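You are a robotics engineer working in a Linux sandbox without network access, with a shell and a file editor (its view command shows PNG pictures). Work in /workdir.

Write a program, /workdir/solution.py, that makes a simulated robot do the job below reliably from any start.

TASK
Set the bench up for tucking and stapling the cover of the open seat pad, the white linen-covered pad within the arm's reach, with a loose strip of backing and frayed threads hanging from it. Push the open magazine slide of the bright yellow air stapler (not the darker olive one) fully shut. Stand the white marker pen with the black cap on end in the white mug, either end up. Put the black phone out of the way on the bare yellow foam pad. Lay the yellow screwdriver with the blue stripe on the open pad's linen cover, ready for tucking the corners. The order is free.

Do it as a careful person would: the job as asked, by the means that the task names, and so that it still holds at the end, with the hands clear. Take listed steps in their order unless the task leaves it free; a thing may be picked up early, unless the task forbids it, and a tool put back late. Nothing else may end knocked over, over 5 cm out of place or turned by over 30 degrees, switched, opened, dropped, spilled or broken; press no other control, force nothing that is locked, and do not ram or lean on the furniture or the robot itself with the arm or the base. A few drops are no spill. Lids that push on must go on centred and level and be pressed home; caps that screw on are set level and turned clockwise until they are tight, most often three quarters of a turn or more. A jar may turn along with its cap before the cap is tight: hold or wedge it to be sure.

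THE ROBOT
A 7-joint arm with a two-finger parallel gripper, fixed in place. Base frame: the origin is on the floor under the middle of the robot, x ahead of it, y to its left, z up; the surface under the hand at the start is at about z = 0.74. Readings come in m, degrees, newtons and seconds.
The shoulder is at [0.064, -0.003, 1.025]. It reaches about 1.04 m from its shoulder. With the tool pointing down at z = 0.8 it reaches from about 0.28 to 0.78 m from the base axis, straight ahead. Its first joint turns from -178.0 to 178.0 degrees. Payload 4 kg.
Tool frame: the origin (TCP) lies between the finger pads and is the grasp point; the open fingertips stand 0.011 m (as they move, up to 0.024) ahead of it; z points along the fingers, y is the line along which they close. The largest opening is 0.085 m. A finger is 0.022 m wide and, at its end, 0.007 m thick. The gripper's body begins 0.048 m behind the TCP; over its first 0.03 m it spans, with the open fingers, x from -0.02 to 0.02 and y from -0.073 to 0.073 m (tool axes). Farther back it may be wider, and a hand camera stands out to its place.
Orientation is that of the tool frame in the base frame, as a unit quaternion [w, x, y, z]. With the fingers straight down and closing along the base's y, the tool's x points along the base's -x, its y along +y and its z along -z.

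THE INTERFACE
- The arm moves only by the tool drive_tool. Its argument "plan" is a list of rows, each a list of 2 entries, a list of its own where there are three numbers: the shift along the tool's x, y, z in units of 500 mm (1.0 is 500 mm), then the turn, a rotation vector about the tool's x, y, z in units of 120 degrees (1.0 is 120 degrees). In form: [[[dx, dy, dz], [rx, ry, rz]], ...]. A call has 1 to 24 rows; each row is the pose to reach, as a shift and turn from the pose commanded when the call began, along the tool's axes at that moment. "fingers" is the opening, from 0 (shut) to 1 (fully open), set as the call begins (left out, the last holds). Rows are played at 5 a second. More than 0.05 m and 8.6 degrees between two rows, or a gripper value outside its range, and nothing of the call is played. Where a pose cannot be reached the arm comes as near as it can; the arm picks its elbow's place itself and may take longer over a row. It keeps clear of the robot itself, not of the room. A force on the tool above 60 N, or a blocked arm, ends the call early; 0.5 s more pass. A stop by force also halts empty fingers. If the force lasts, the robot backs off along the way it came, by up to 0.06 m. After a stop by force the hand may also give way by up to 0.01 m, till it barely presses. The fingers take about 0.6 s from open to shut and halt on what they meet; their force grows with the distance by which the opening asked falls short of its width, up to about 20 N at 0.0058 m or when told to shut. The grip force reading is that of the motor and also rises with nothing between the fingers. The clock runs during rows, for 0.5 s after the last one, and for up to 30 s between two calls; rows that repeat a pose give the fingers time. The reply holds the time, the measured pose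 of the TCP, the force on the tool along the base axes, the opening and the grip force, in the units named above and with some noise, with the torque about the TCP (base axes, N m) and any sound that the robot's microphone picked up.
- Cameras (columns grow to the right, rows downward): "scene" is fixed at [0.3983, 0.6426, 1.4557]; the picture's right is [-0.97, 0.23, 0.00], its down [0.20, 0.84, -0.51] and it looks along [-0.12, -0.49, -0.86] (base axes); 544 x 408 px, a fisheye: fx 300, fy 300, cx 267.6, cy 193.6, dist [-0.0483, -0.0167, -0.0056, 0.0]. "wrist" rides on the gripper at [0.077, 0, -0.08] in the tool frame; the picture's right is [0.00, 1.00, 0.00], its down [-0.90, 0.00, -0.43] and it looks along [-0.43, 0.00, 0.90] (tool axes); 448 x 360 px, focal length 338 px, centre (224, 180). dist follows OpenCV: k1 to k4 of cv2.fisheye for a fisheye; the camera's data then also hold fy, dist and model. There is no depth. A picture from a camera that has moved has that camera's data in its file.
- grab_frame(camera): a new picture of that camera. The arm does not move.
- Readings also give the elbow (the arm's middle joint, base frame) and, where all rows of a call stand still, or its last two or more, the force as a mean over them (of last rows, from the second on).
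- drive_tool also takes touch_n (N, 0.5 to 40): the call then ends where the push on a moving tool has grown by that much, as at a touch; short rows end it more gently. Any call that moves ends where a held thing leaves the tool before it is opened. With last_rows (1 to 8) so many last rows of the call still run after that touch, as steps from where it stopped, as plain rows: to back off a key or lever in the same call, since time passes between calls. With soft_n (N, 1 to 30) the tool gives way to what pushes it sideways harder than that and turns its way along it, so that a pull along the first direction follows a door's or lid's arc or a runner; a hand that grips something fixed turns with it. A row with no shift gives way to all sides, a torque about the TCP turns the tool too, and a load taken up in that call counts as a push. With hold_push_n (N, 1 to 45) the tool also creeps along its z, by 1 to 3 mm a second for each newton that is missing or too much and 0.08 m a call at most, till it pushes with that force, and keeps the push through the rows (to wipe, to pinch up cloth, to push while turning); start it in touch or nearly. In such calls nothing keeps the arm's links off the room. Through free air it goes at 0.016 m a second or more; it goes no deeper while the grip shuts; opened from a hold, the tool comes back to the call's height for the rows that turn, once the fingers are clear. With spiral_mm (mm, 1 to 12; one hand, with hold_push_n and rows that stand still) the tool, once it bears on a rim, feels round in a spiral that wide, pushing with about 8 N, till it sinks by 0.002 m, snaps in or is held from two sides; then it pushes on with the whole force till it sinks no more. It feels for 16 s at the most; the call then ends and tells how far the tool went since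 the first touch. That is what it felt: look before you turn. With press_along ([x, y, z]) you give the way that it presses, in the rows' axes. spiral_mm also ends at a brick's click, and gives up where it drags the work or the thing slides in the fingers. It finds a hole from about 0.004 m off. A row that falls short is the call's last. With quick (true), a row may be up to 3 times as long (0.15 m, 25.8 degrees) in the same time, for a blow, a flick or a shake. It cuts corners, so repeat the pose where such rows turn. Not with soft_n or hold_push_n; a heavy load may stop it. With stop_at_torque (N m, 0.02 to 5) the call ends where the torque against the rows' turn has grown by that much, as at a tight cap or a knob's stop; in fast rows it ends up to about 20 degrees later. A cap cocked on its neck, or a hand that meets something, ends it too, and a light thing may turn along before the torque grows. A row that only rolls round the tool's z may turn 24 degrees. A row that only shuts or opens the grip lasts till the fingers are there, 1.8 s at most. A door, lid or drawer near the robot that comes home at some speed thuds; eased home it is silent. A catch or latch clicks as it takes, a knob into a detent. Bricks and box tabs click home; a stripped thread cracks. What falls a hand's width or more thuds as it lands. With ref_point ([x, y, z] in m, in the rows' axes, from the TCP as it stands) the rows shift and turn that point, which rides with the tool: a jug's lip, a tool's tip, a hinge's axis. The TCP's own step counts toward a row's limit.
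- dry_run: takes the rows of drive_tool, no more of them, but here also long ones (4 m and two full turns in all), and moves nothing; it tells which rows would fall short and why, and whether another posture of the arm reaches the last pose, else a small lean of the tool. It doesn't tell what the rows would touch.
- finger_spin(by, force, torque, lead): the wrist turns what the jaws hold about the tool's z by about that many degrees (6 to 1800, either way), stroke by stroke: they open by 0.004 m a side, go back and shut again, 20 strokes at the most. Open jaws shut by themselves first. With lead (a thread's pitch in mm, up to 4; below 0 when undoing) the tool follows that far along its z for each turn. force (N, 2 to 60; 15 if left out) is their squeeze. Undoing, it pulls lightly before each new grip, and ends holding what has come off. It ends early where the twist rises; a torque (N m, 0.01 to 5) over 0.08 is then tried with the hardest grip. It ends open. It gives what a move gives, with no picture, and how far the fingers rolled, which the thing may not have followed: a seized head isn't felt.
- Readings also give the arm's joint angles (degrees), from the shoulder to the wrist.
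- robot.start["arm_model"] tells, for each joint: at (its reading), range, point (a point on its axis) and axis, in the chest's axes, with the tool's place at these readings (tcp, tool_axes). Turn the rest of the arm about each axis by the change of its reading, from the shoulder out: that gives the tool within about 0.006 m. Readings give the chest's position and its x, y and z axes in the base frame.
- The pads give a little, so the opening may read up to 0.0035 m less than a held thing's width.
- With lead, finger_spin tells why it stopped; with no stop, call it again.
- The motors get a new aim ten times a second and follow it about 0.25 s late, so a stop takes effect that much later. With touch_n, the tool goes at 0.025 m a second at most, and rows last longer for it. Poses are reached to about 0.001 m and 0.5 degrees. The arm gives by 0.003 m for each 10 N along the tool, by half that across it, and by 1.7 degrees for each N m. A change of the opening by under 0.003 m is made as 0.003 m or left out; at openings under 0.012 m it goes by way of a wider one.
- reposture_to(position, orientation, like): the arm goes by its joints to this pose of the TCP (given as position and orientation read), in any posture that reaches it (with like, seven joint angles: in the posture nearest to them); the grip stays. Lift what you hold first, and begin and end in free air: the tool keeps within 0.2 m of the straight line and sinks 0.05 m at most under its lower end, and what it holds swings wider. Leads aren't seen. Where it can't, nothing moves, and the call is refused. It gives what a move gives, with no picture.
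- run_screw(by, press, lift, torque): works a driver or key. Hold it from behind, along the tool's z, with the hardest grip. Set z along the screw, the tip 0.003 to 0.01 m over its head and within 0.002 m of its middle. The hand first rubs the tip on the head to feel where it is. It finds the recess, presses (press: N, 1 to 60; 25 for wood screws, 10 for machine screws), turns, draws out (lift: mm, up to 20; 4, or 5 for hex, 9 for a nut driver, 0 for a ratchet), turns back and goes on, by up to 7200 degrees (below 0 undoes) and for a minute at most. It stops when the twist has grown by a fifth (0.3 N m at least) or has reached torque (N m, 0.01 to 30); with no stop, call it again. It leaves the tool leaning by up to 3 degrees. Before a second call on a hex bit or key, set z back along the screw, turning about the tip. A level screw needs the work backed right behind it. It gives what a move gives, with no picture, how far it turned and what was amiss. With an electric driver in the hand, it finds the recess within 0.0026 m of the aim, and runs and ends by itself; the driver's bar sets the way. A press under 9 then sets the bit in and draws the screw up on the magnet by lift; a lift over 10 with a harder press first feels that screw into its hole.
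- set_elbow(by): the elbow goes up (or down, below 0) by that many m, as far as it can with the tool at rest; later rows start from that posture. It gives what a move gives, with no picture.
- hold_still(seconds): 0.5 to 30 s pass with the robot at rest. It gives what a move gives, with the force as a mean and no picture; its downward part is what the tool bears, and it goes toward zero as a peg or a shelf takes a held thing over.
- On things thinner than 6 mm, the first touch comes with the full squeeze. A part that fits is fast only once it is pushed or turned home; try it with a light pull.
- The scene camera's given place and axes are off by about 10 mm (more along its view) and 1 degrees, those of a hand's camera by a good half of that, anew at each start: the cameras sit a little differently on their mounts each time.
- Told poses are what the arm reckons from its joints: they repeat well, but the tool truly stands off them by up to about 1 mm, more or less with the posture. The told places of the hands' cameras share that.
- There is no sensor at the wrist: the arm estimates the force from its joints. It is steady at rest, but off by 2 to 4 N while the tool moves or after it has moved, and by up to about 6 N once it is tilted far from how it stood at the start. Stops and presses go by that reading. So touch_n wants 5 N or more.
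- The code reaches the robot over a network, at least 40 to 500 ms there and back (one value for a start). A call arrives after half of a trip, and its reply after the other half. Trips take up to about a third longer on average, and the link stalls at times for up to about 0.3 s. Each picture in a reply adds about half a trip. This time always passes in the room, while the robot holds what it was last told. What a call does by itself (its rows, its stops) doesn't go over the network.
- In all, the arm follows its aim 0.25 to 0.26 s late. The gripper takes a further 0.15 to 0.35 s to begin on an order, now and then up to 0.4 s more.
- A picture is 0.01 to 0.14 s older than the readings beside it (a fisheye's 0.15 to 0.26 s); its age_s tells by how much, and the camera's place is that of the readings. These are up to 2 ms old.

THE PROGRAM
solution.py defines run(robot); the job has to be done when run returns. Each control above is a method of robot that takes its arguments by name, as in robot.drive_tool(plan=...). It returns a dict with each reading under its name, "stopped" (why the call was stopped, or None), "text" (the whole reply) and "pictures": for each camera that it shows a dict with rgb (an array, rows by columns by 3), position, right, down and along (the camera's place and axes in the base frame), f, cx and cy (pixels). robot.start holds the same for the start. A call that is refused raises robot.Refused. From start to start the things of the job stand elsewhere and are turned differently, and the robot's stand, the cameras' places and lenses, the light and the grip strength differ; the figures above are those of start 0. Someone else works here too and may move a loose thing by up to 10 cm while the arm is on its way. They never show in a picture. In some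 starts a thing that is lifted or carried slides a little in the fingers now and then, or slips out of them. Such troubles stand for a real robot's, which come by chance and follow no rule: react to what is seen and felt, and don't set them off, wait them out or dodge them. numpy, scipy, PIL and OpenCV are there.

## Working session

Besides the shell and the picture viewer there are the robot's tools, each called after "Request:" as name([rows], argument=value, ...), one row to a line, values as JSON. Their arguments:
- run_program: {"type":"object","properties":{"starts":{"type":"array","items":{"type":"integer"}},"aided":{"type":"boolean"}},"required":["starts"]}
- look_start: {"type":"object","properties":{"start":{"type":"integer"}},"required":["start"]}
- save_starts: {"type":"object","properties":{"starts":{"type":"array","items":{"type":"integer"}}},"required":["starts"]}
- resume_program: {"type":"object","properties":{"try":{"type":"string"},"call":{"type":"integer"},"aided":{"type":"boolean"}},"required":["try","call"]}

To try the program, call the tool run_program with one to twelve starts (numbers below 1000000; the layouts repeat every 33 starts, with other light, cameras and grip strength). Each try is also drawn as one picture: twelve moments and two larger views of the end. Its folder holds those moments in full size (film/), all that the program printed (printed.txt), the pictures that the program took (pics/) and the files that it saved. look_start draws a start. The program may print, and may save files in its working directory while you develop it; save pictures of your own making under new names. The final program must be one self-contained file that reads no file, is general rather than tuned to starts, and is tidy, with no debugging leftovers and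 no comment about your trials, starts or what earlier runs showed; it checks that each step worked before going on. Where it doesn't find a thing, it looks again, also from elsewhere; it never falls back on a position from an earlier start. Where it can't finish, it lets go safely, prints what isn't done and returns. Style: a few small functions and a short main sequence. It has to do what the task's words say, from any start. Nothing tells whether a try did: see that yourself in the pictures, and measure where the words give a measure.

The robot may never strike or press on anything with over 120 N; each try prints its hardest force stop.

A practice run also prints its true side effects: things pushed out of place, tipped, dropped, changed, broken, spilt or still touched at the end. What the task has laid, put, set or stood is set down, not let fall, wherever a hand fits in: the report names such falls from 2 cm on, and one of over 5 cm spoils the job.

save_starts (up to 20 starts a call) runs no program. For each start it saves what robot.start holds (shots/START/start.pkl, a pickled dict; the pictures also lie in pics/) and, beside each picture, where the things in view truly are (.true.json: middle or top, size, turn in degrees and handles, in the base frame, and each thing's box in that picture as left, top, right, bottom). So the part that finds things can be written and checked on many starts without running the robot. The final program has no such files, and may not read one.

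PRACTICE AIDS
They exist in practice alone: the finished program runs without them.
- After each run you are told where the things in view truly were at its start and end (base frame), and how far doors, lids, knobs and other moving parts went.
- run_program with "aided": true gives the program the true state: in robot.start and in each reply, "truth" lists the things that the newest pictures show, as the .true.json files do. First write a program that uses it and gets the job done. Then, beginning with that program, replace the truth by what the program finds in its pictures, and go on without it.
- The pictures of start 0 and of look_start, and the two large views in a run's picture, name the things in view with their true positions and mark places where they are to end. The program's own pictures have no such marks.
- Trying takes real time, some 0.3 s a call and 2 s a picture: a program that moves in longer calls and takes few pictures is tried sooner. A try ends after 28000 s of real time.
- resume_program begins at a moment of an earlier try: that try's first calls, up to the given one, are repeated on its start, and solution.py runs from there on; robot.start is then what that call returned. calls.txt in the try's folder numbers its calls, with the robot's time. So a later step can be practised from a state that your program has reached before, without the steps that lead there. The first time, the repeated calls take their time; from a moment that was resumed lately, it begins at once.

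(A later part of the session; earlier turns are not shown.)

Request:
run_program(starts=[1001,1004,1007,1010,1013,1016,1019,1022,1025,1028,1031,1035])

```text
start 1001: the program ran to its end; ended at 555 s after 220 calls; force stops 0; side effects: none; picture: runs/035_start1001/film.png
truly, at the start (base frame, m): yellow air stapler magazine slide middle [0.534, 0.155, 0.762], slid to 0.08 (shut 0.0, open 0.11); mobile phone middle [0.692, 0.059, 0.745], turned 47.0 degrees; foam of the bare seat pad top [0.976, 0.481, 0.796], turned -49.0 degrees; marker pen middle [0.769, -0.104, 0.749], turned 30.0 degrees; mug middle [0.788, 0.154, 0.787], turned -113.0 degrees; blue-striped screwdriver middle [0.632, 0.386, 0.755], turned -45.0 degrees; linen cover middle [0.19, 0.612, 0.778], its own corners [[-0.123, 0.463, 0.743], [0.286, 0.319, 0.751], [0.481, 0.718, 0.742], [0.104, 0.91, 0.742]], 83% lying open; yellow air stapler hose coupler middle [0.466, 0.198, 0.762], turned -45.0 degrees; yellow air stapler middle [0.568, 0.273, 0.762], turned -45.0 degrees; yellow air stapler trigger middle [0.603, 0.278, 0.762], turned to -0.0 degrees (shut 0.0, open 14.0)
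truly, at the end (base frame, m): yellow air stapler magazine slide middle [0.591, 0.212, 0.762], slid to -0.0 (shut 0.0, open 0.11); mobile phone middle [0.854, 0.508, 0.801], turned 130.0 degrees; foam of the bare seat pad top [0.976, 0.481, 0.796], turned -49.0 degrees; marker pen middle [0.792, 0.171, 0.814], turned -36.0 degrees; mug middle [0.788, 0.154, 0.787], turned -113.0 degrees; blue-striped screwdriver middle [0.199, 0.629, 0.813], turned 0.0 degrees; linen cover middle [0.19, 0.612, 0.778], its own corners [[-0.125, 0.462, 0.746], [0.286, 0.319, 0.751], [0.481, 0.718, 0.742], [0.104, 0.91, 0.742]], 83% lying open; loose thread middle [0.737, 0.277, 0.741]; yellow air stapler trigger middle [0.603, 0.278, 0.762], turned to -0.0 degrees (shut 0.0, open 14.0); yellow air stapler hose coupler middle [0.466, 0.198, 0.762], turned -45.0 degrees; yellow air stapler middle [0.568, 0.273, 0.762], turned -45.0 degrees; loose thread middle [0.663, 0.349, 0.741]
truly, parts that move: yellow air stapler magazine slide slides from 0 (shut) to 110 (open) mm: 80 at the start, -0 to 80 on the way, -0 at the end; yellow air stapler trigger turns from 0 (shut) to 14 (open) degrees: -0 at the start, -0 to -0 on the way, -0 at the end
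Done: shut the stapler's magazine.
Done: lay the screwdriver on the linen pad.
Done: put the phone on the foam pad.
Done: stand the marker in the mug.

start 1004: the program ran to its end; ended at 494 s after 221 calls; force stops 0; side effects: none; picture: runs/035_start1004/film.png
truly, at the start (base frame, m): yellow air stapler magazine slide middle [0.488, 0.232, 0.762], slid to 0.08 (shut 0.0, open 0.11); mobile phone middle [0.603, 0.103, 0.745], turned -90.0 degrees; foam of the bare seat pad top [1.03, 0.15, 0.796], turned -94.0 degrees; marker pen middle [0.484, 0.082, 0.749], turned -89.0 degrees; mug middle [0.671, -0.144, 0.787], turned 15.0 degrees; blue-striped screwdriver middle [0.533, 0.45, 0.755], turned 174.0 degrees; linen cover middle [0.567, 0.799, 0.778], its own corners [[0.24, 0.914, 0.743], [0.428, 0.523, 0.751], [0.848, 0.667, 0.742], [0.717, 1.069, 0.742]], 83% lying open
truly, at the end (base frame, m): yellow air stapler magazine slide middle [0.568, 0.232, 0.762], slid to -0.0 (shut 0.0, open 0.11); mobile phone middle [0.936, 0.037, 0.8], turned -90.0 degrees; foam of the bare seat pad top [1.03, 0.15, 0.796], turned -94.0 degrees; marker pen middle [0.653, -0.148, 0.814], turned -64.0 degrees; mug middle [0.671, -0.144, 0.787], turned 15.0 degrees; blue-striped screwdriver middle [0.551, 0.729, 0.813], turned -120.0 degrees; linen cover middle [0.567, 0.799, 0.778], its own corners [[0.238, 0.915, 0.747], [0.428, 0.523, 0.751], [0.848, 0.667, 0.742], [0.717, 1.069, 0.742]], 83% lying open; staple strip middle [0.75, -0.49, 0.745], turned -78.0 degrees
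truly, parts that move: yellow air stapler magazine slide slides from 0 (shut) to 110 (open) mm: 80 at the start, -0 to 80 on the way, -0 at the end; yellow air stapler trigger turns from 0 (shut) to 14 (open) degrees: -0 at the start, -0 to -0 on the way, -0 at the end; olive air stapler magazine slide slides from 0 (shut) to 110 (open) mm: 0 at the start, 0 to 0 on the way, 0 at the end; olive air stapler trigger turns from 0 (shut) to 14 (open) degrees: -0 at the start, -0 to -0 on the way, -0 at the end
Done: shut the stapler's magazine.
Done: lay the screwdriver on the linen pad.
Done: put the phone on the foam pad.
Done: stand the marker in the mug.

start 1007: the program ran to its end; ended at 436 s after 220 calls; force stops 0; side effects: none; picture: runs/035_start1007/film.png
truly, at the start (base frame, m): yellow air stapler magazine slide middle [0.488, -0.068, 0.762], slid to 0.08 (shut 0.0, open 0.11); mobile phone middle [0.592, -0.221, 0.745], turned 66.0 degrees; foam of the bare seat pad top [1.03, -0.15, 0.796], turned -94.0 degrees; marker pen middle [0.598, -0.392, 0.749], turned -30.0 degrees; mug middle [0.604, -0.519, 0.787], turned 80.0 degrees; blue-striped screwdriver middle [0.865, 0.137, 0.755], turned -3.0 degrees; linen cover middle [0.567, 0.499, 0.778], its own corners [[0.24, 0.614, 0.743], [0.428, 0.223, 0.751], [0.848, 0.367, 0.742], [0.717, 0.769, 0.742]], 83% lying open; yellow air stapler hose coupler middle [0.469, 0.01, 0.762], turned -90.0 degrees; yellow air stapler trigger middle [0.623, -0.03, 0.762], turned to -0.0 degrees (shut 0.0, open 14.0); yellow air stapler middle [0.595, -0.009, 0.762], turned -90.0 degrees; loose thread middle [0.717, -0.126, 0.741]
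truly, at the end (base frame, m): yellow air stapler magazine slide middle [0.568, -0.068, 0.762], slid to -0.0 (shut 0.0, open 0.11); mobile phone middle [0.965, -0.052, 0.801], turned 90.0 degrees; foam of the bare seat pad top [1.03, -0.15, 0.796], turned -94.0 degrees; marker pen middle [0.601, -0.534, 0.814], turned -85.0 degrees; mug middle [0.604, -0.519, 0.787], turned 80.0 degrees; blue-striped screwdriver middle [0.574, 0.516, 0.813], turned 40.0 degrees; linen cover middle [0.567, 0.499, 0.778], its own corners [[0.238, 0.615, 0.747], [0.428, 0.223, 0.751], [0.848, 0.367, 0.742], [0.717, 0.769, 0.742]], 83% lying open
truly, parts that move: yellow air stapler magazine slide slides from 0 (shut) to 110 (open) mm: 80 at the start, -0 to 80 on the way, -0 at the end; yellow air stapler trigger turns from 0 (shut) to 14 (open) degrees: -0 at the start, -0 to -0 on the way, -0 at the end; olive air stapler magazine slide slides from 0 (shut) to 110 (open) mm: 0 at the start, 0 to 0 on the way, 0 at the end; olive air stapler trigger turns from 0 (shut) to 14 (open) degrees: -0 at the start, -0 to -0 on the way, -0 at the end
Done: shut the stapler's magazine.
Done: lay the screwdriver on the linen pad.
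Done: put the phone on the foam pad.
Done: stand the marker in the mug.

start 1010: the program ran to its end; ended at 487 s after 232 calls; force stops 0; side effects: none; picture: runs/035_start1010/film.png
truly, at the start (base frame, m): yellow air stapler magazine slide middle [0.464, 0.155, 0.762], slid to 0.08 (shut 0.0, open 0.11); mobile phone middle [0.583, 0.028, 0.745], turned -24.0 degrees; marker pen middle [0.689, -0.074, 0.749], turned -13.0 degrees; mug middle [0.926, -0.046, 0.787], turned 40.0 degrees; blue-striped screwdriver middle [0.331, 0.33, 0.755], turned -136.0 degrees; linen cover middle [0.119, 0.612, 0.778], its own corners [[-0.194, 0.463, 0.743], [0.216, 0.319, 0.751], [0.411, 0.718, 0.742], [0.034, 0.91, 0.742]], 83% lying open
truly, at the end (base frame, m): yellow air stapler magazine slide middle [0.52, 0.212, 0.762], slid to -0.0 (shut 0.0, open 0.11); mobile phone middle [0.773, 0.523, 0.8], turned -51.0 degrees; foam of the bare seat pad top [0.905, 0.481, 0.796], turned -49.0 degrees; marker pen middle [0.911, -0.056, 0.814], turned 4.0 degrees; mug middle [0.926, -0.046, 0.787], turned 40.0 degrees; blue-striped screwdriver middle [0.216, 0.567, 0.811], turned -110.0 degrees; linen cover middle [0.119, 0.612, 0.778], its own corners [[-0.193, 0.463, 0.742], [0.216, 0.319, 0.751], [0.411, 0.718, 0.742], [0.034, 0.91, 0.742]], 83% lying open
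truly, parts that move: yellow air stapler magazine slide slides from 0 (shut) to 110 (open) mm: 80 at the start, -0 to 80 on the way, -0 at the end; yellow air stapler trigger turns from 0 (shut) to 14 (open) degrees: -0 at the start, -0 to -0 on the way, -0 at the end
Done: shut the stapler's magazine.
Done: lay the screwdriver on the linen pad.
Done: put the phone on the foam pad.
Done: stand the marker in the mug.

start 1013: the program ran to its end; ended at 474 s after 219 calls; force stops 0; side effects: none; picture: runs/035_start1013/film.png
truly, at the start (base frame, m): yellow air stapler magazine slide middle [0.488, -0.068, 0.762], slid to 0.08 (shut 0.0, open 0.11); mobile phone middle [0.643, -0.224, 0.745], turned 95.0 degrees; foam of the bare seat pad top [1.03, -0.15, 0.796], turned -94.0 degrees; marker pen middle [0.519, -0.48, 0.749], turned -155.0 degrees; mug middle [0.674, -0.511, 0.787], turned -48.0 degrees; blue-striped screwdriver middle [0.536, 0.146, 0.755], turned 177.0 degrees; linen cover middle [0.567, 0.499, 0.778], its own corners [[0.24, 0.614, 0.743], [0.428, 0.223, 0.751], [0.848, 0.367, 0.742], [0.717, 0.769, 0.742]], 83% lying open
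truly, at the end (base frame, m): yellow air stapler magazine slide middle [0.568, -0.068, 0.762], slid to 0.0001 (shut 0.0, open 0.11); mobile phone middle [0.973, -0.092, 0.801], turned 80.0 degrees; foam of the bare seat pad top [1.03, -0.15, 0.796], turned -94.0 degrees; marker pen middle [0.661, -0.498, 0.814], turned -83.0 degrees; mug middle [0.674, -0.511, 0.787], turned -48.0 degrees; blue-striped screwdriver middle [0.47, 0.466, 0.811], turned -80.0 degrees; linen cover middle [0.567, 0.499, 0.778], its own corners [[0.238, 0.615, 0.747], [0.428, 0.223, 0.751], [0.848, 0.367, 0.742], [0.717, 0.769, 0.742]], 83% lying open
truly, parts that move: yellow air stapler magazine slide slides from 0 (shut) to 110 (open) mm: 80 at the start, 0.1 to 80 on the way, 0.1 at the end; yellow air stapler trigger turns from 0 (shut) to 14 (open) degrees: -0 at the start, -0 to -0 on the way, -0 at the end; olive air stapler magazine slide slides from 0 (shut) to 110 (open) mm: 0 at the start, 0 to 0 on the way, 0 at the end
Done: shut the stapler's magazine.
Done: lay the screwdriver on the linen pad.
Done: put the phone on the foam pad.
Done: stand the marker in the mug.

start 1016: the program ran to its end; ended at 809 s after 381 calls; force stops 0; side effects: none; picture: runs/035_start1016/film.png
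truly, at the start (base frame, m): yellow air stapler magazine slide middle [0.367, -0.322, 0.762], slid to 0.08 (shut 0.0, open 0.11); mobile phone middle [0.3, -0.491, 0.745], turned -152.0 degrees; foam of the bare seat pad top [0.693, -0.764, 0.796], turned -139.0 degrees; marker pen middle [0.272, -0.643, 0.749], turned 128.0 degrees; mug middle [0.105, -0.758, 0.787], turned -71.0 degrees; blue-striped screwdriver middle [0.614, -0.276, 0.755], turned 138.0 degrees; linen cover middle [0.824, 0.022, 0.778], its own corners [[0.675, 0.335, 0.743], [0.531, -0.074, 0.751], [0.93, -0.269, 0.742], [1.122, 0.108, 0.742]], 83% lying open; yellow air stapler hose coupler middle [0.41, -0.254, 0.762], turned -135.0 degrees; yellow air stapler middle [0.485, -0.356, 0.762], turned -135.0 degrees; yellow air stapler trigger middle [0.49, -0.39, 0.762], turned to -0.0 degrees (shut 0.0, open 14.0)
truly, at the end (base frame, m): yellow air stapler magazine slide middle [0.424, -0.379, 0.762], slid to -0.0 (shut 0.0, open 0.11); mobile phone middle [0.645, -0.678, 0.801], turned -140.0 degrees; foam of the bare seat pad top [0.693, -0.764, 0.796], turned -139.0 degrees; marker pen middle [0.102, -0.74, 0.814], turned 178.0 degrees; mug middle [0.106, -0.76, 0.787], turned -72.0 degrees; blue-striped screwdriver middle [0.739, 0.067, 0.812], turned 70.0 degrees; linen cover middle [0.824, 0.022, 0.778], its own corners [[0.675, 0.335, 0.743], [0.531, -0.074, 0.751], [0.93, -0.269, 0.742], [1.122, 0.108, 0.742]], 83% lying open
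truly, parts that move: yellow air stapler magazine slide slides from 0 (shut) to 110 (open) mm: 80 at the start, -0 to 80 on the way, -0 at the end; yellow air stapler trigger turns from 0 (shut) to 14 (open) degrees: -0 at the start, -0 to -0 on the way, -0 at the end; olive air stapler magazine slide slides from 0 (shut) to 110 (open) mm: 0 at the start, 0 to 0 on the way, 0 at the end
While trying to stand the marker in the mug: the thing slipped out of the fingers.
While trying to stand the marker in the mug: the fingers met something on their way to the marker.
While trying to stand the marker in the mug: the thing slipped out of the fingers.
Done: shut the stapler's magazine.
Done: lay the screwdriver on the linen pad.
Done: put the phone on the foam pad.
Done: stand the marker in the mug.

start 1019: the program ran to its end; ended at 456 s after 217 calls; force stops 0; side effects: none; picture: runs/035_start1019/film.png
truly, at the start (base frame, m): yellow air stapler magazine slide middle [0.488, 0.032, 0.762], slid to 0.08 (shut 0.0, open 0.11); mobile phone middle [0.499, -0.14, 0.745], turned -93.0 degrees; foam of the bare seat pad top [1.03, -0.05, 0.796], turned -94.0 degrees; marker pen middle [0.662, -0.268, 0.749], turned 154.0 degrees; mug middle [0.648, -0.427, 0.787], turned 94.0 degrees; blue-striped screwdriver middle [0.736, 0.251, 0.755], turned 0.0 degrees; linen cover middle [0.567, 0.599, 0.778], its own corners [[0.24, 0.714, 0.743], [0.428, 0.323, 0.751], [0.848, 0.467, 0.742], [0.717, 0.87, 0.742]], 83% lying open; yellow air stapler trigger middle [0.623, 0.07, 0.762], turned to -0.0 degrees (shut 0.0, open 14.0); yellow air stapler hose coupler middle [0.469, 0.11, 0.762], turned -90.0 degrees; loose thread middle [0.717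, -0.026, 0.741]
truly, at the end (base frame, m): yellow air stapler magazine slide middle [0.568, 0.032, 0.762], slid to -0.0 (shut 0.0, open 0.11); mobile phone middle [0.943, -0.053, 0.801], turned 90.0 degrees; foam of the bare seat pad top [1.03, -0.05, 0.796], turned -94.0 degrees; marker pen middle [0.647, -0.444, 0.814], turned -66.0 degrees; mug middle [0.648, -0.427, 0.787], turned 94.0 degrees; blue-striped screwdriver middle [0.594, 0.482, 0.811], turned 20.0 degrees; linen cover middle [0.567, 0.599, 0.778], its own corners [[0.238, 0.715, 0.747], [0.428, 0.323, 0.751], [0.848, 0.467, 0.742], [0.717, 0.87, 0.742]], 83% lying open; staple strip middle [0.75, -0.69, 0.745], turned -78.0 degrees
truly, parts that move: yellow air stapler magazine slide slides from 0 (shut) to 110 (open) mm: 80 at the start, -0 to 80 on the way, -0 at the end; yellow air stapler trigger turns from 0 (shut) to 14 (open) degrees: -0 at the start, -0 to -0 on the way, -0 at the end
Done: shut the stapler's magazine.
Done: lay the screwdriver on the linen pad.
Done: put the phone on the foam pad.
Done: stand the marker in the mug.

start 1022: the program ran to its end; ended at 539 s after 268 calls; force stops 0; side effects: none; picture: runs/035_start1022/film.png
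truly, at the start (base frame, m): yellow air stapler magazine slide middle [0.464, 0.155, 0.762], slid to 0.08 (shut 0.0, open 0.11); mobile phone middle [0.569, 0.05, 0.745], turned 45.0 degrees; foam of the bare seat pad top [0.905, 0.481, 0.796], turned -49.0 degrees; marker pen middle [0.733, -0.07, 0.749], turned -54.0 degrees; mug middle [0.737, 0.072, 0.787], turned -132.0 degrees; blue-striped screwdriver middle [0.55, 0.524, 0.755], turned 48.0 degrees; linen cover middle [0.119, 0.612, 0.778], its own corners [[-0.194, 0.463, 0.743], [0.216, 0.319, 0.751], [0.41, 0.718, 0.742], [0.033, 0.91, 0.742]], 83% lying open; yellow air stapler hose coupler middle [0.395, 0.198, 0.762], turned -45.0 degrees; yellow air stapler middle [0.497, 0.273, 0.762], turned -45.0 degrees
truly, at the end (base frame, m): yellow air stapler magazine slide middle [0.52, 0.212, 0.762], slid to 0.0 (shut 0.0, open 0.11); mobile phone middle [0.774, 0.521, 0.8], turned 130.0 degrees; foam of the bare seat pad top [0.905, 0.481, 0.796], turned -49.0 degrees; marker pen middle [0.747, 0.082, 0.814], turned 64.0 degrees; mug middle [0.737, 0.072, 0.787], turned -132.0 degrees; blue-striped screwdriver middle [0.109, 0.625, 0.813], turned 100.0 degrees; linen cover middle [0.119, 0.612, 0.778], its own corners [[-0.196, 0.461, 0.748], [0.216, 0.319, 0.751], [0.41, 0.718, 0.742], [0.033, 0.91, 0.742]], 83% lying open; loose thread middle [0.666, 0.277, 0.741]; yellow air stapler trigger middle [0.532, 0.278, 0.762], turned to -0.0 degrees (shut 0.0, open 14.0); yellow air stapler hose coupler middle [0.395, 0.198, 0.762], turned -45.0 degrees
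truly, parts that move: yellow air stapler magazine slide slides from 0 (shut) to 110 (open) mm: 80 at the start, 0 to 80 on the way, 0 at the end; yellow air stapler trigger turns from 0 (shut) to 14 (open) degrees: -0 at the start, -0 to -0 on the way, -0 at the end; olive air stapler magazine slide slides from 0 (shut) to 110 (open) mm: 0 at the start, 0 to 0 on the way, 0 at the end; olive air stapler trigger turns from 0 (shut) to 14 (open) degrees: -0 at the start, -0 to -0 on the way, -0 at the end
While trying to put the phone on the foam pad: the thing slipped out of the fingers.
Done: shut the stapler's magazine.
Done: lay the screwdriver on the linen pad.
Done: put the phone on the foam pad.
Done: stand the marker in the mug.

start 1025: the program ran to its end; ended at 476 s after 227 calls; force stops 0; side effects: none; picture: runs/035_start1025/film.png
truly, at the start (base frame, m): yellow air stapler magazine slide middle [0.438, -0.118, 0.762], slid to 0.08 (shut 0.0, open 0.11); mobile phone middle [0.428, -0.29, 0.745], turned -89.0 degrees; foam of the bare seat pad top [0.98, -0.2, 0.796], turned -94.0 degrees; marker pen middle [0.496, -0.393, 0.749], turned -169.0 degrees; mug middle [0.635, -0.569, 0.787], turned -56.0 degrees; blue-striped screwdriver middle [0.557, 0.111, 0.755], turned 174.0 degrees; linen cover middle [0.517, 0.449, 0.778], its own corners [[0.19, 0.564, 0.743], [0.378, 0.173, 0.751], [0.798, 0.317, 0.742], [0.667, 0.719, 0.742]], 83% lying open; yellow air stapler hose coupler middle [0.419, -0.04, 0.762], turned -90.0 degrees; yellow air stapler middle [0.544, -0.059, 0.762], turned -90.0 degrees
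truly, at the end (base frame, m): yellow air stapler magazine slide middle [0.518, -0.118, 0.762], slid to -0.0 (shut 0.0, open 0.11); mobile phone middle [0.923, -0.104, 0.801], turned 80.0 degrees; foam of the bare seat pad top [0.98, -0.2, 0.796], turned -94.0 degrees; marker pen middle [0.623, -0.553, 0.814], turned -74.0 degrees; mug middle [0.635, -0.569, 0.787], turned -56.0 degrees; blue-striped screwdriver middle [0.556, 0.347, 0.811], turned -160.0 degrees; linen cover middle [0.517, 0.449, 0.778], its own corners [[0.188, 0.565, 0.747], [0.378, 0.173, 0.751], [0.798, 0.317, 0.742], [0.667, 0.719, 0.742]], 83% lying open
truly, parts that move: yellow air stapler magazine slide slides from 0 (shut) to 110 (open) mm: 80 at the start, -0 to 80 on the way, -0 at the end; yellow air stapler trigger turns from 0 (shut) to 14 (open) degrees: -0 at the start, -0 to -0 on the way, -0 at the end
Done: shut the stapler's magazine.
Done: lay the screwdriver on the linen pad.
Done: put the phone on the foam pad.
Done: stand the marker in the mug.

start 1028: the program ran to its end; ended at 523 s after 244 calls; force stops 0; side effects: none; picture: runs/035_start1028/film.png
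truly, at the start (base frame, m): yellow air stapler magazine slide middle [0.438, 0.082, 0.762], slid to 0.08 (shut 0.0, open 0.11); mobile phone middle [0.457, -0.027, 0.745], turned 89.0 degrees; foam of the bare seat pad top [0.98, 0.0, 0.796], turned -94.0 degrees; marker pen middle [0.394, -0.388, 0.749], turned -78.0 degrees; mug middle [0.551, -0.256, 0.787], turned 94.0 degrees; blue-striped screwdriver middle [0.736, 0.302, 0.755], turned 6.0 degrees; linen cover middle [0.517, 0.649, 0.778], its own corners [[0.19, 0.764, 0.743], [0.378, 0.373, 0.751], [0.798, 0.517, 0.742], [0.667, 0.919, 0.742]], 83% lying open; yellow air stapler trigger middle [0.573, 0.12, 0.762], turned to -0.0 degrees (shut 0.0, open 14.0); yellow air stapler hose coupler middle [0.419, 0.16, 0.762], turned -90.0 degrees
truly, at the end (base frame, m): yellow air stapler magazine slide middle [0.518, 0.082, 0.762], slid to 0.0001 (shut 0.0, open 0.11); mobile phone middle [0.918, -0.071, 0.801], turned -99.0 degrees; foam of the bare seat pad top [0.98, 0.0, 0.796], turned -94.0 degrees; marker pen middle [0.552, -0.273, 0.814], turned 14.0 degrees; mug middle [0.551, -0.256, 0.787], turned 94.0 degrees; blue-striped screwdriver middle [0.554, 0.573, 0.812], turned 31.0 degrees; linen cover middle [0.517, 0.649, 0.778], its own corners [[0.188, 0.765, 0.747], [0.378, 0.373, 0.751], [0.798, 0.517, 0.742], [0.667, 0.919, 0.742]], 83% lying open
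truly, parts that move: yellow air stapler magazine slide slides from 0 (shut) to 110 (open) mm: 80 at the start, 0.1 to 80 on the way, 0.1 at the end; yellow air stapler trigger turns from 0 (shut) to 14 (open) degrees: -0 at the start, -0 to -0 on the way, -0 at the end; press ram slides from 0 (shut) to 66 (open) mm: -0 at the start, -0 to -0 on the way, -0 at the end
While trying to stand the marker in the mug: the marker has moved.
Done: shut the stapler's magazine.
Done: lay the screwdriver on the linen pad.
Done: put the phone on the foam pad.
Done: stand the marker in the mug.

start 1031: the program ran to its end; ended at 482 s after 224 calls; force stops 0; side effects: none; picture: runs/035_start1031/film.png
truly, at the start (base frame, m): yellow air stapler magazine slide middle [0.367, -0.251, 0.762], slid to 0.08 (shut 0.0, open 0.11); mobile phone middle [0.344, -0.43, 0.745], turned -158.0 degrees; foam of the bare seat pad top [0.693, -0.693, 0.796], turned -139.0 degrees; marker pen middle [0.281, -0.595, 0.749], turned 26.0 degrees; mug middle [0.119, -0.551, 0.787], turned -36.0 degrees; blue-striped screwdriver middle [0.559, -0.146, 0.755], turned 143.0 degrees; linen cover middle [0.824, 0.093, 0.778], its own corners [[0.675, 0.406, 0.743], [0.531, -0.003, 0.751], [0.93, -0.198, 0.742], [1.122, 0.179, 0.742]], 83% lying open; yellow air stapler hose coupler middle [0.41, -0.183, 0.762], turned -135.0 degrees; yellow air stapler middle [0.485, -0.285, 0.762], turned -135.0 degrees; yellow air stapler trigger middle [0.49, -0.32, 0.762], turned to -0.0 degrees (shut 0.0, open 14.0)
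truly, at the end (base frame, m): yellow air stapler magazine slide middle [0.424, -0.308, 0.762], slid to -0.0 (shut 0.0, open 0.11); mobile phone middle [0.629, -0.65, 0.801], turned -140.0 degrees; foam of the bare seat pad top [0.693, -0.693, 0.796], turned -139.0 degrees; marker pen middle [0.105, -0.538, 0.814], turned -175.0 degrees; mug middle [0.119, -0.551, 0.787], turned -36.0 degrees; blue-striped screwdriver middle [0.728, 0.14, 0.811], turned 70.0 degrees; linen cover middle [0.824, 0.093, 0.778], its own corners [[0.674, 0.408, 0.746], [0.531, -0.003, 0.751], [0.93, -0.198, 0.742], [1.122, 0.179, 0.742]], 83% lying open
truly, parts that move: yellow air stapler magazine slide slides from 0 (shut) to 110 (open) mm: 80 at the start, -0 to 80 on the way, -0 at the end; yellow air stapler trigger turns from 0 (shut) to 14 (open) degrees: -0 at the start, -0 to -0 on the way, -0 at the end; olive air stapler magazine slide slides from 0 (shut) to 110 (open) mm: 0 at the start, 0 to 0 on the way, 0 at the end
Done: shut the stapler's magazine.
Done: lay the screwdriver on the linen pad.
Done: put the phone on the foam pad.
Done: stand the marker in the mug.

start 1035: the program ran to its end; ended at 487 s after 227 calls; force stops 0; side effects: none; picture: runs/035_start1035/film.png
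truly, at the start (base frame, m): yellow air stapler magazine slide middle [0.438, -0.068, 0.762], slid to 0.08 (shut 0.0, open 0.11); mobile phone middle [0.45, -0.212, 0.745], turned 81.0 degrees; foam of the bare seat pad top [0.98, -0.15, 0.796], turned -94.0 degrees; marker pen middle [0.48, -0.45, 0.749], turned -88.0 degrees; mug middle [0.619, -0.329, 0.787], turned 2.0 degrees; blue-striped screwdriver middle [0.788, 0.154, 0.755], turned -16.0 degrees; linen cover middle [0.517, 0.499, 0.778], its own corners [[0.19, 0.614, 0.743], [0.378, 0.223, 0.751], [0.798, 0.367, 0.742], [0.667, 0.769, 0.742]], 83% lying open; yellow air stapler hose coupler middle [0.419, 0.01, 0.762], turned -90.0 degrees; yellow air stapler middle [0.545, -0.009, 0.762], turned -90.0 degrees; yellow air stapler trigger middle [0.573, -0.03, 0.762], turned to -0.0 degrees (shut 0.0, open 14.0)
truly, at the end (base frame, m): yellow air stapler magazine slide middle [0.518, -0.068, 0.762], slid to -0.0 (shut 0.0, open 0.11); mobile phone middle [0.923, -0.089, 0.801], turned -100.0 degrees; foam of the bare seat pad top [0.98, -0.15, 0.796], turned -94.0 degrees; marker pen middle [0.601, -0.325, 0.814], turned -84.0 degrees; mug middle [0.619, -0.329, 0.787], turned 2.0 degrees; blue-striped screwdriver middle [0.51, 0.551, 0.814], turned 30.0 degrees; linen cover middle [0.517, 0.499, 0.778], its own corners [[0.189, 0.615, 0.746], [0.378, 0.223, 0.751], [0.798, 0.367, 0.742], [0.667, 0.769, 0.742]], 83% lying open; loose thread middle [0.667, -0.126, 0.741]
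truly, parts that move: yellow air stapler magazine slide slides from 0 (shut) to 110 (open) mm: 80 at the start, -0 to 80 on the way, -0 at the end; yellow air stapler trigger turns from 0 (shut) to 14 (open) degrees: -0 at the start, -0 to -0 on the way, -0 at the end; olive air stapler magazine slide slides from 0 (shut) to 110 (open) mm: 0 at the start, 0 to 0 on the way, 0 at the end
Done: shut the stapler's magazine.
Done: lay the screwdriver on the linen pad.
Done: put the phone on the foam pad.
Done: stand the marker in the mug.
```

```bash
cd /workdir; python3 - <<'E'
import cv2,numpy as np,glob
fs=sorted(glob.glob('runs/034_start176/pics/*_wrist.png'))[-8:]
fs=[fs[0],fs[2],fs[4],fs[7]]
g=sorted(glob.glob('runs/035_start1016/pics/*_wrist.png'))
print(len(g)); fs+=g[33:65]
ims=[]
for f in fs:
    im=cv2.resize(cv2.imread(f),None,fx=0.45,fy=0.45,interpolation=cv2.INTER_AREA); cv2.putText(im,f.split('/')[1][9:]+' '+f[-13:-10],(3,12),0,0.4,(0,0,255),1); ims.append(im)
cv2.imwrite('viz/a.png',np.vstack([np.hstack(ims[i:i+6]) for i in range(0,36,6)]))
E
```

```text
75
```

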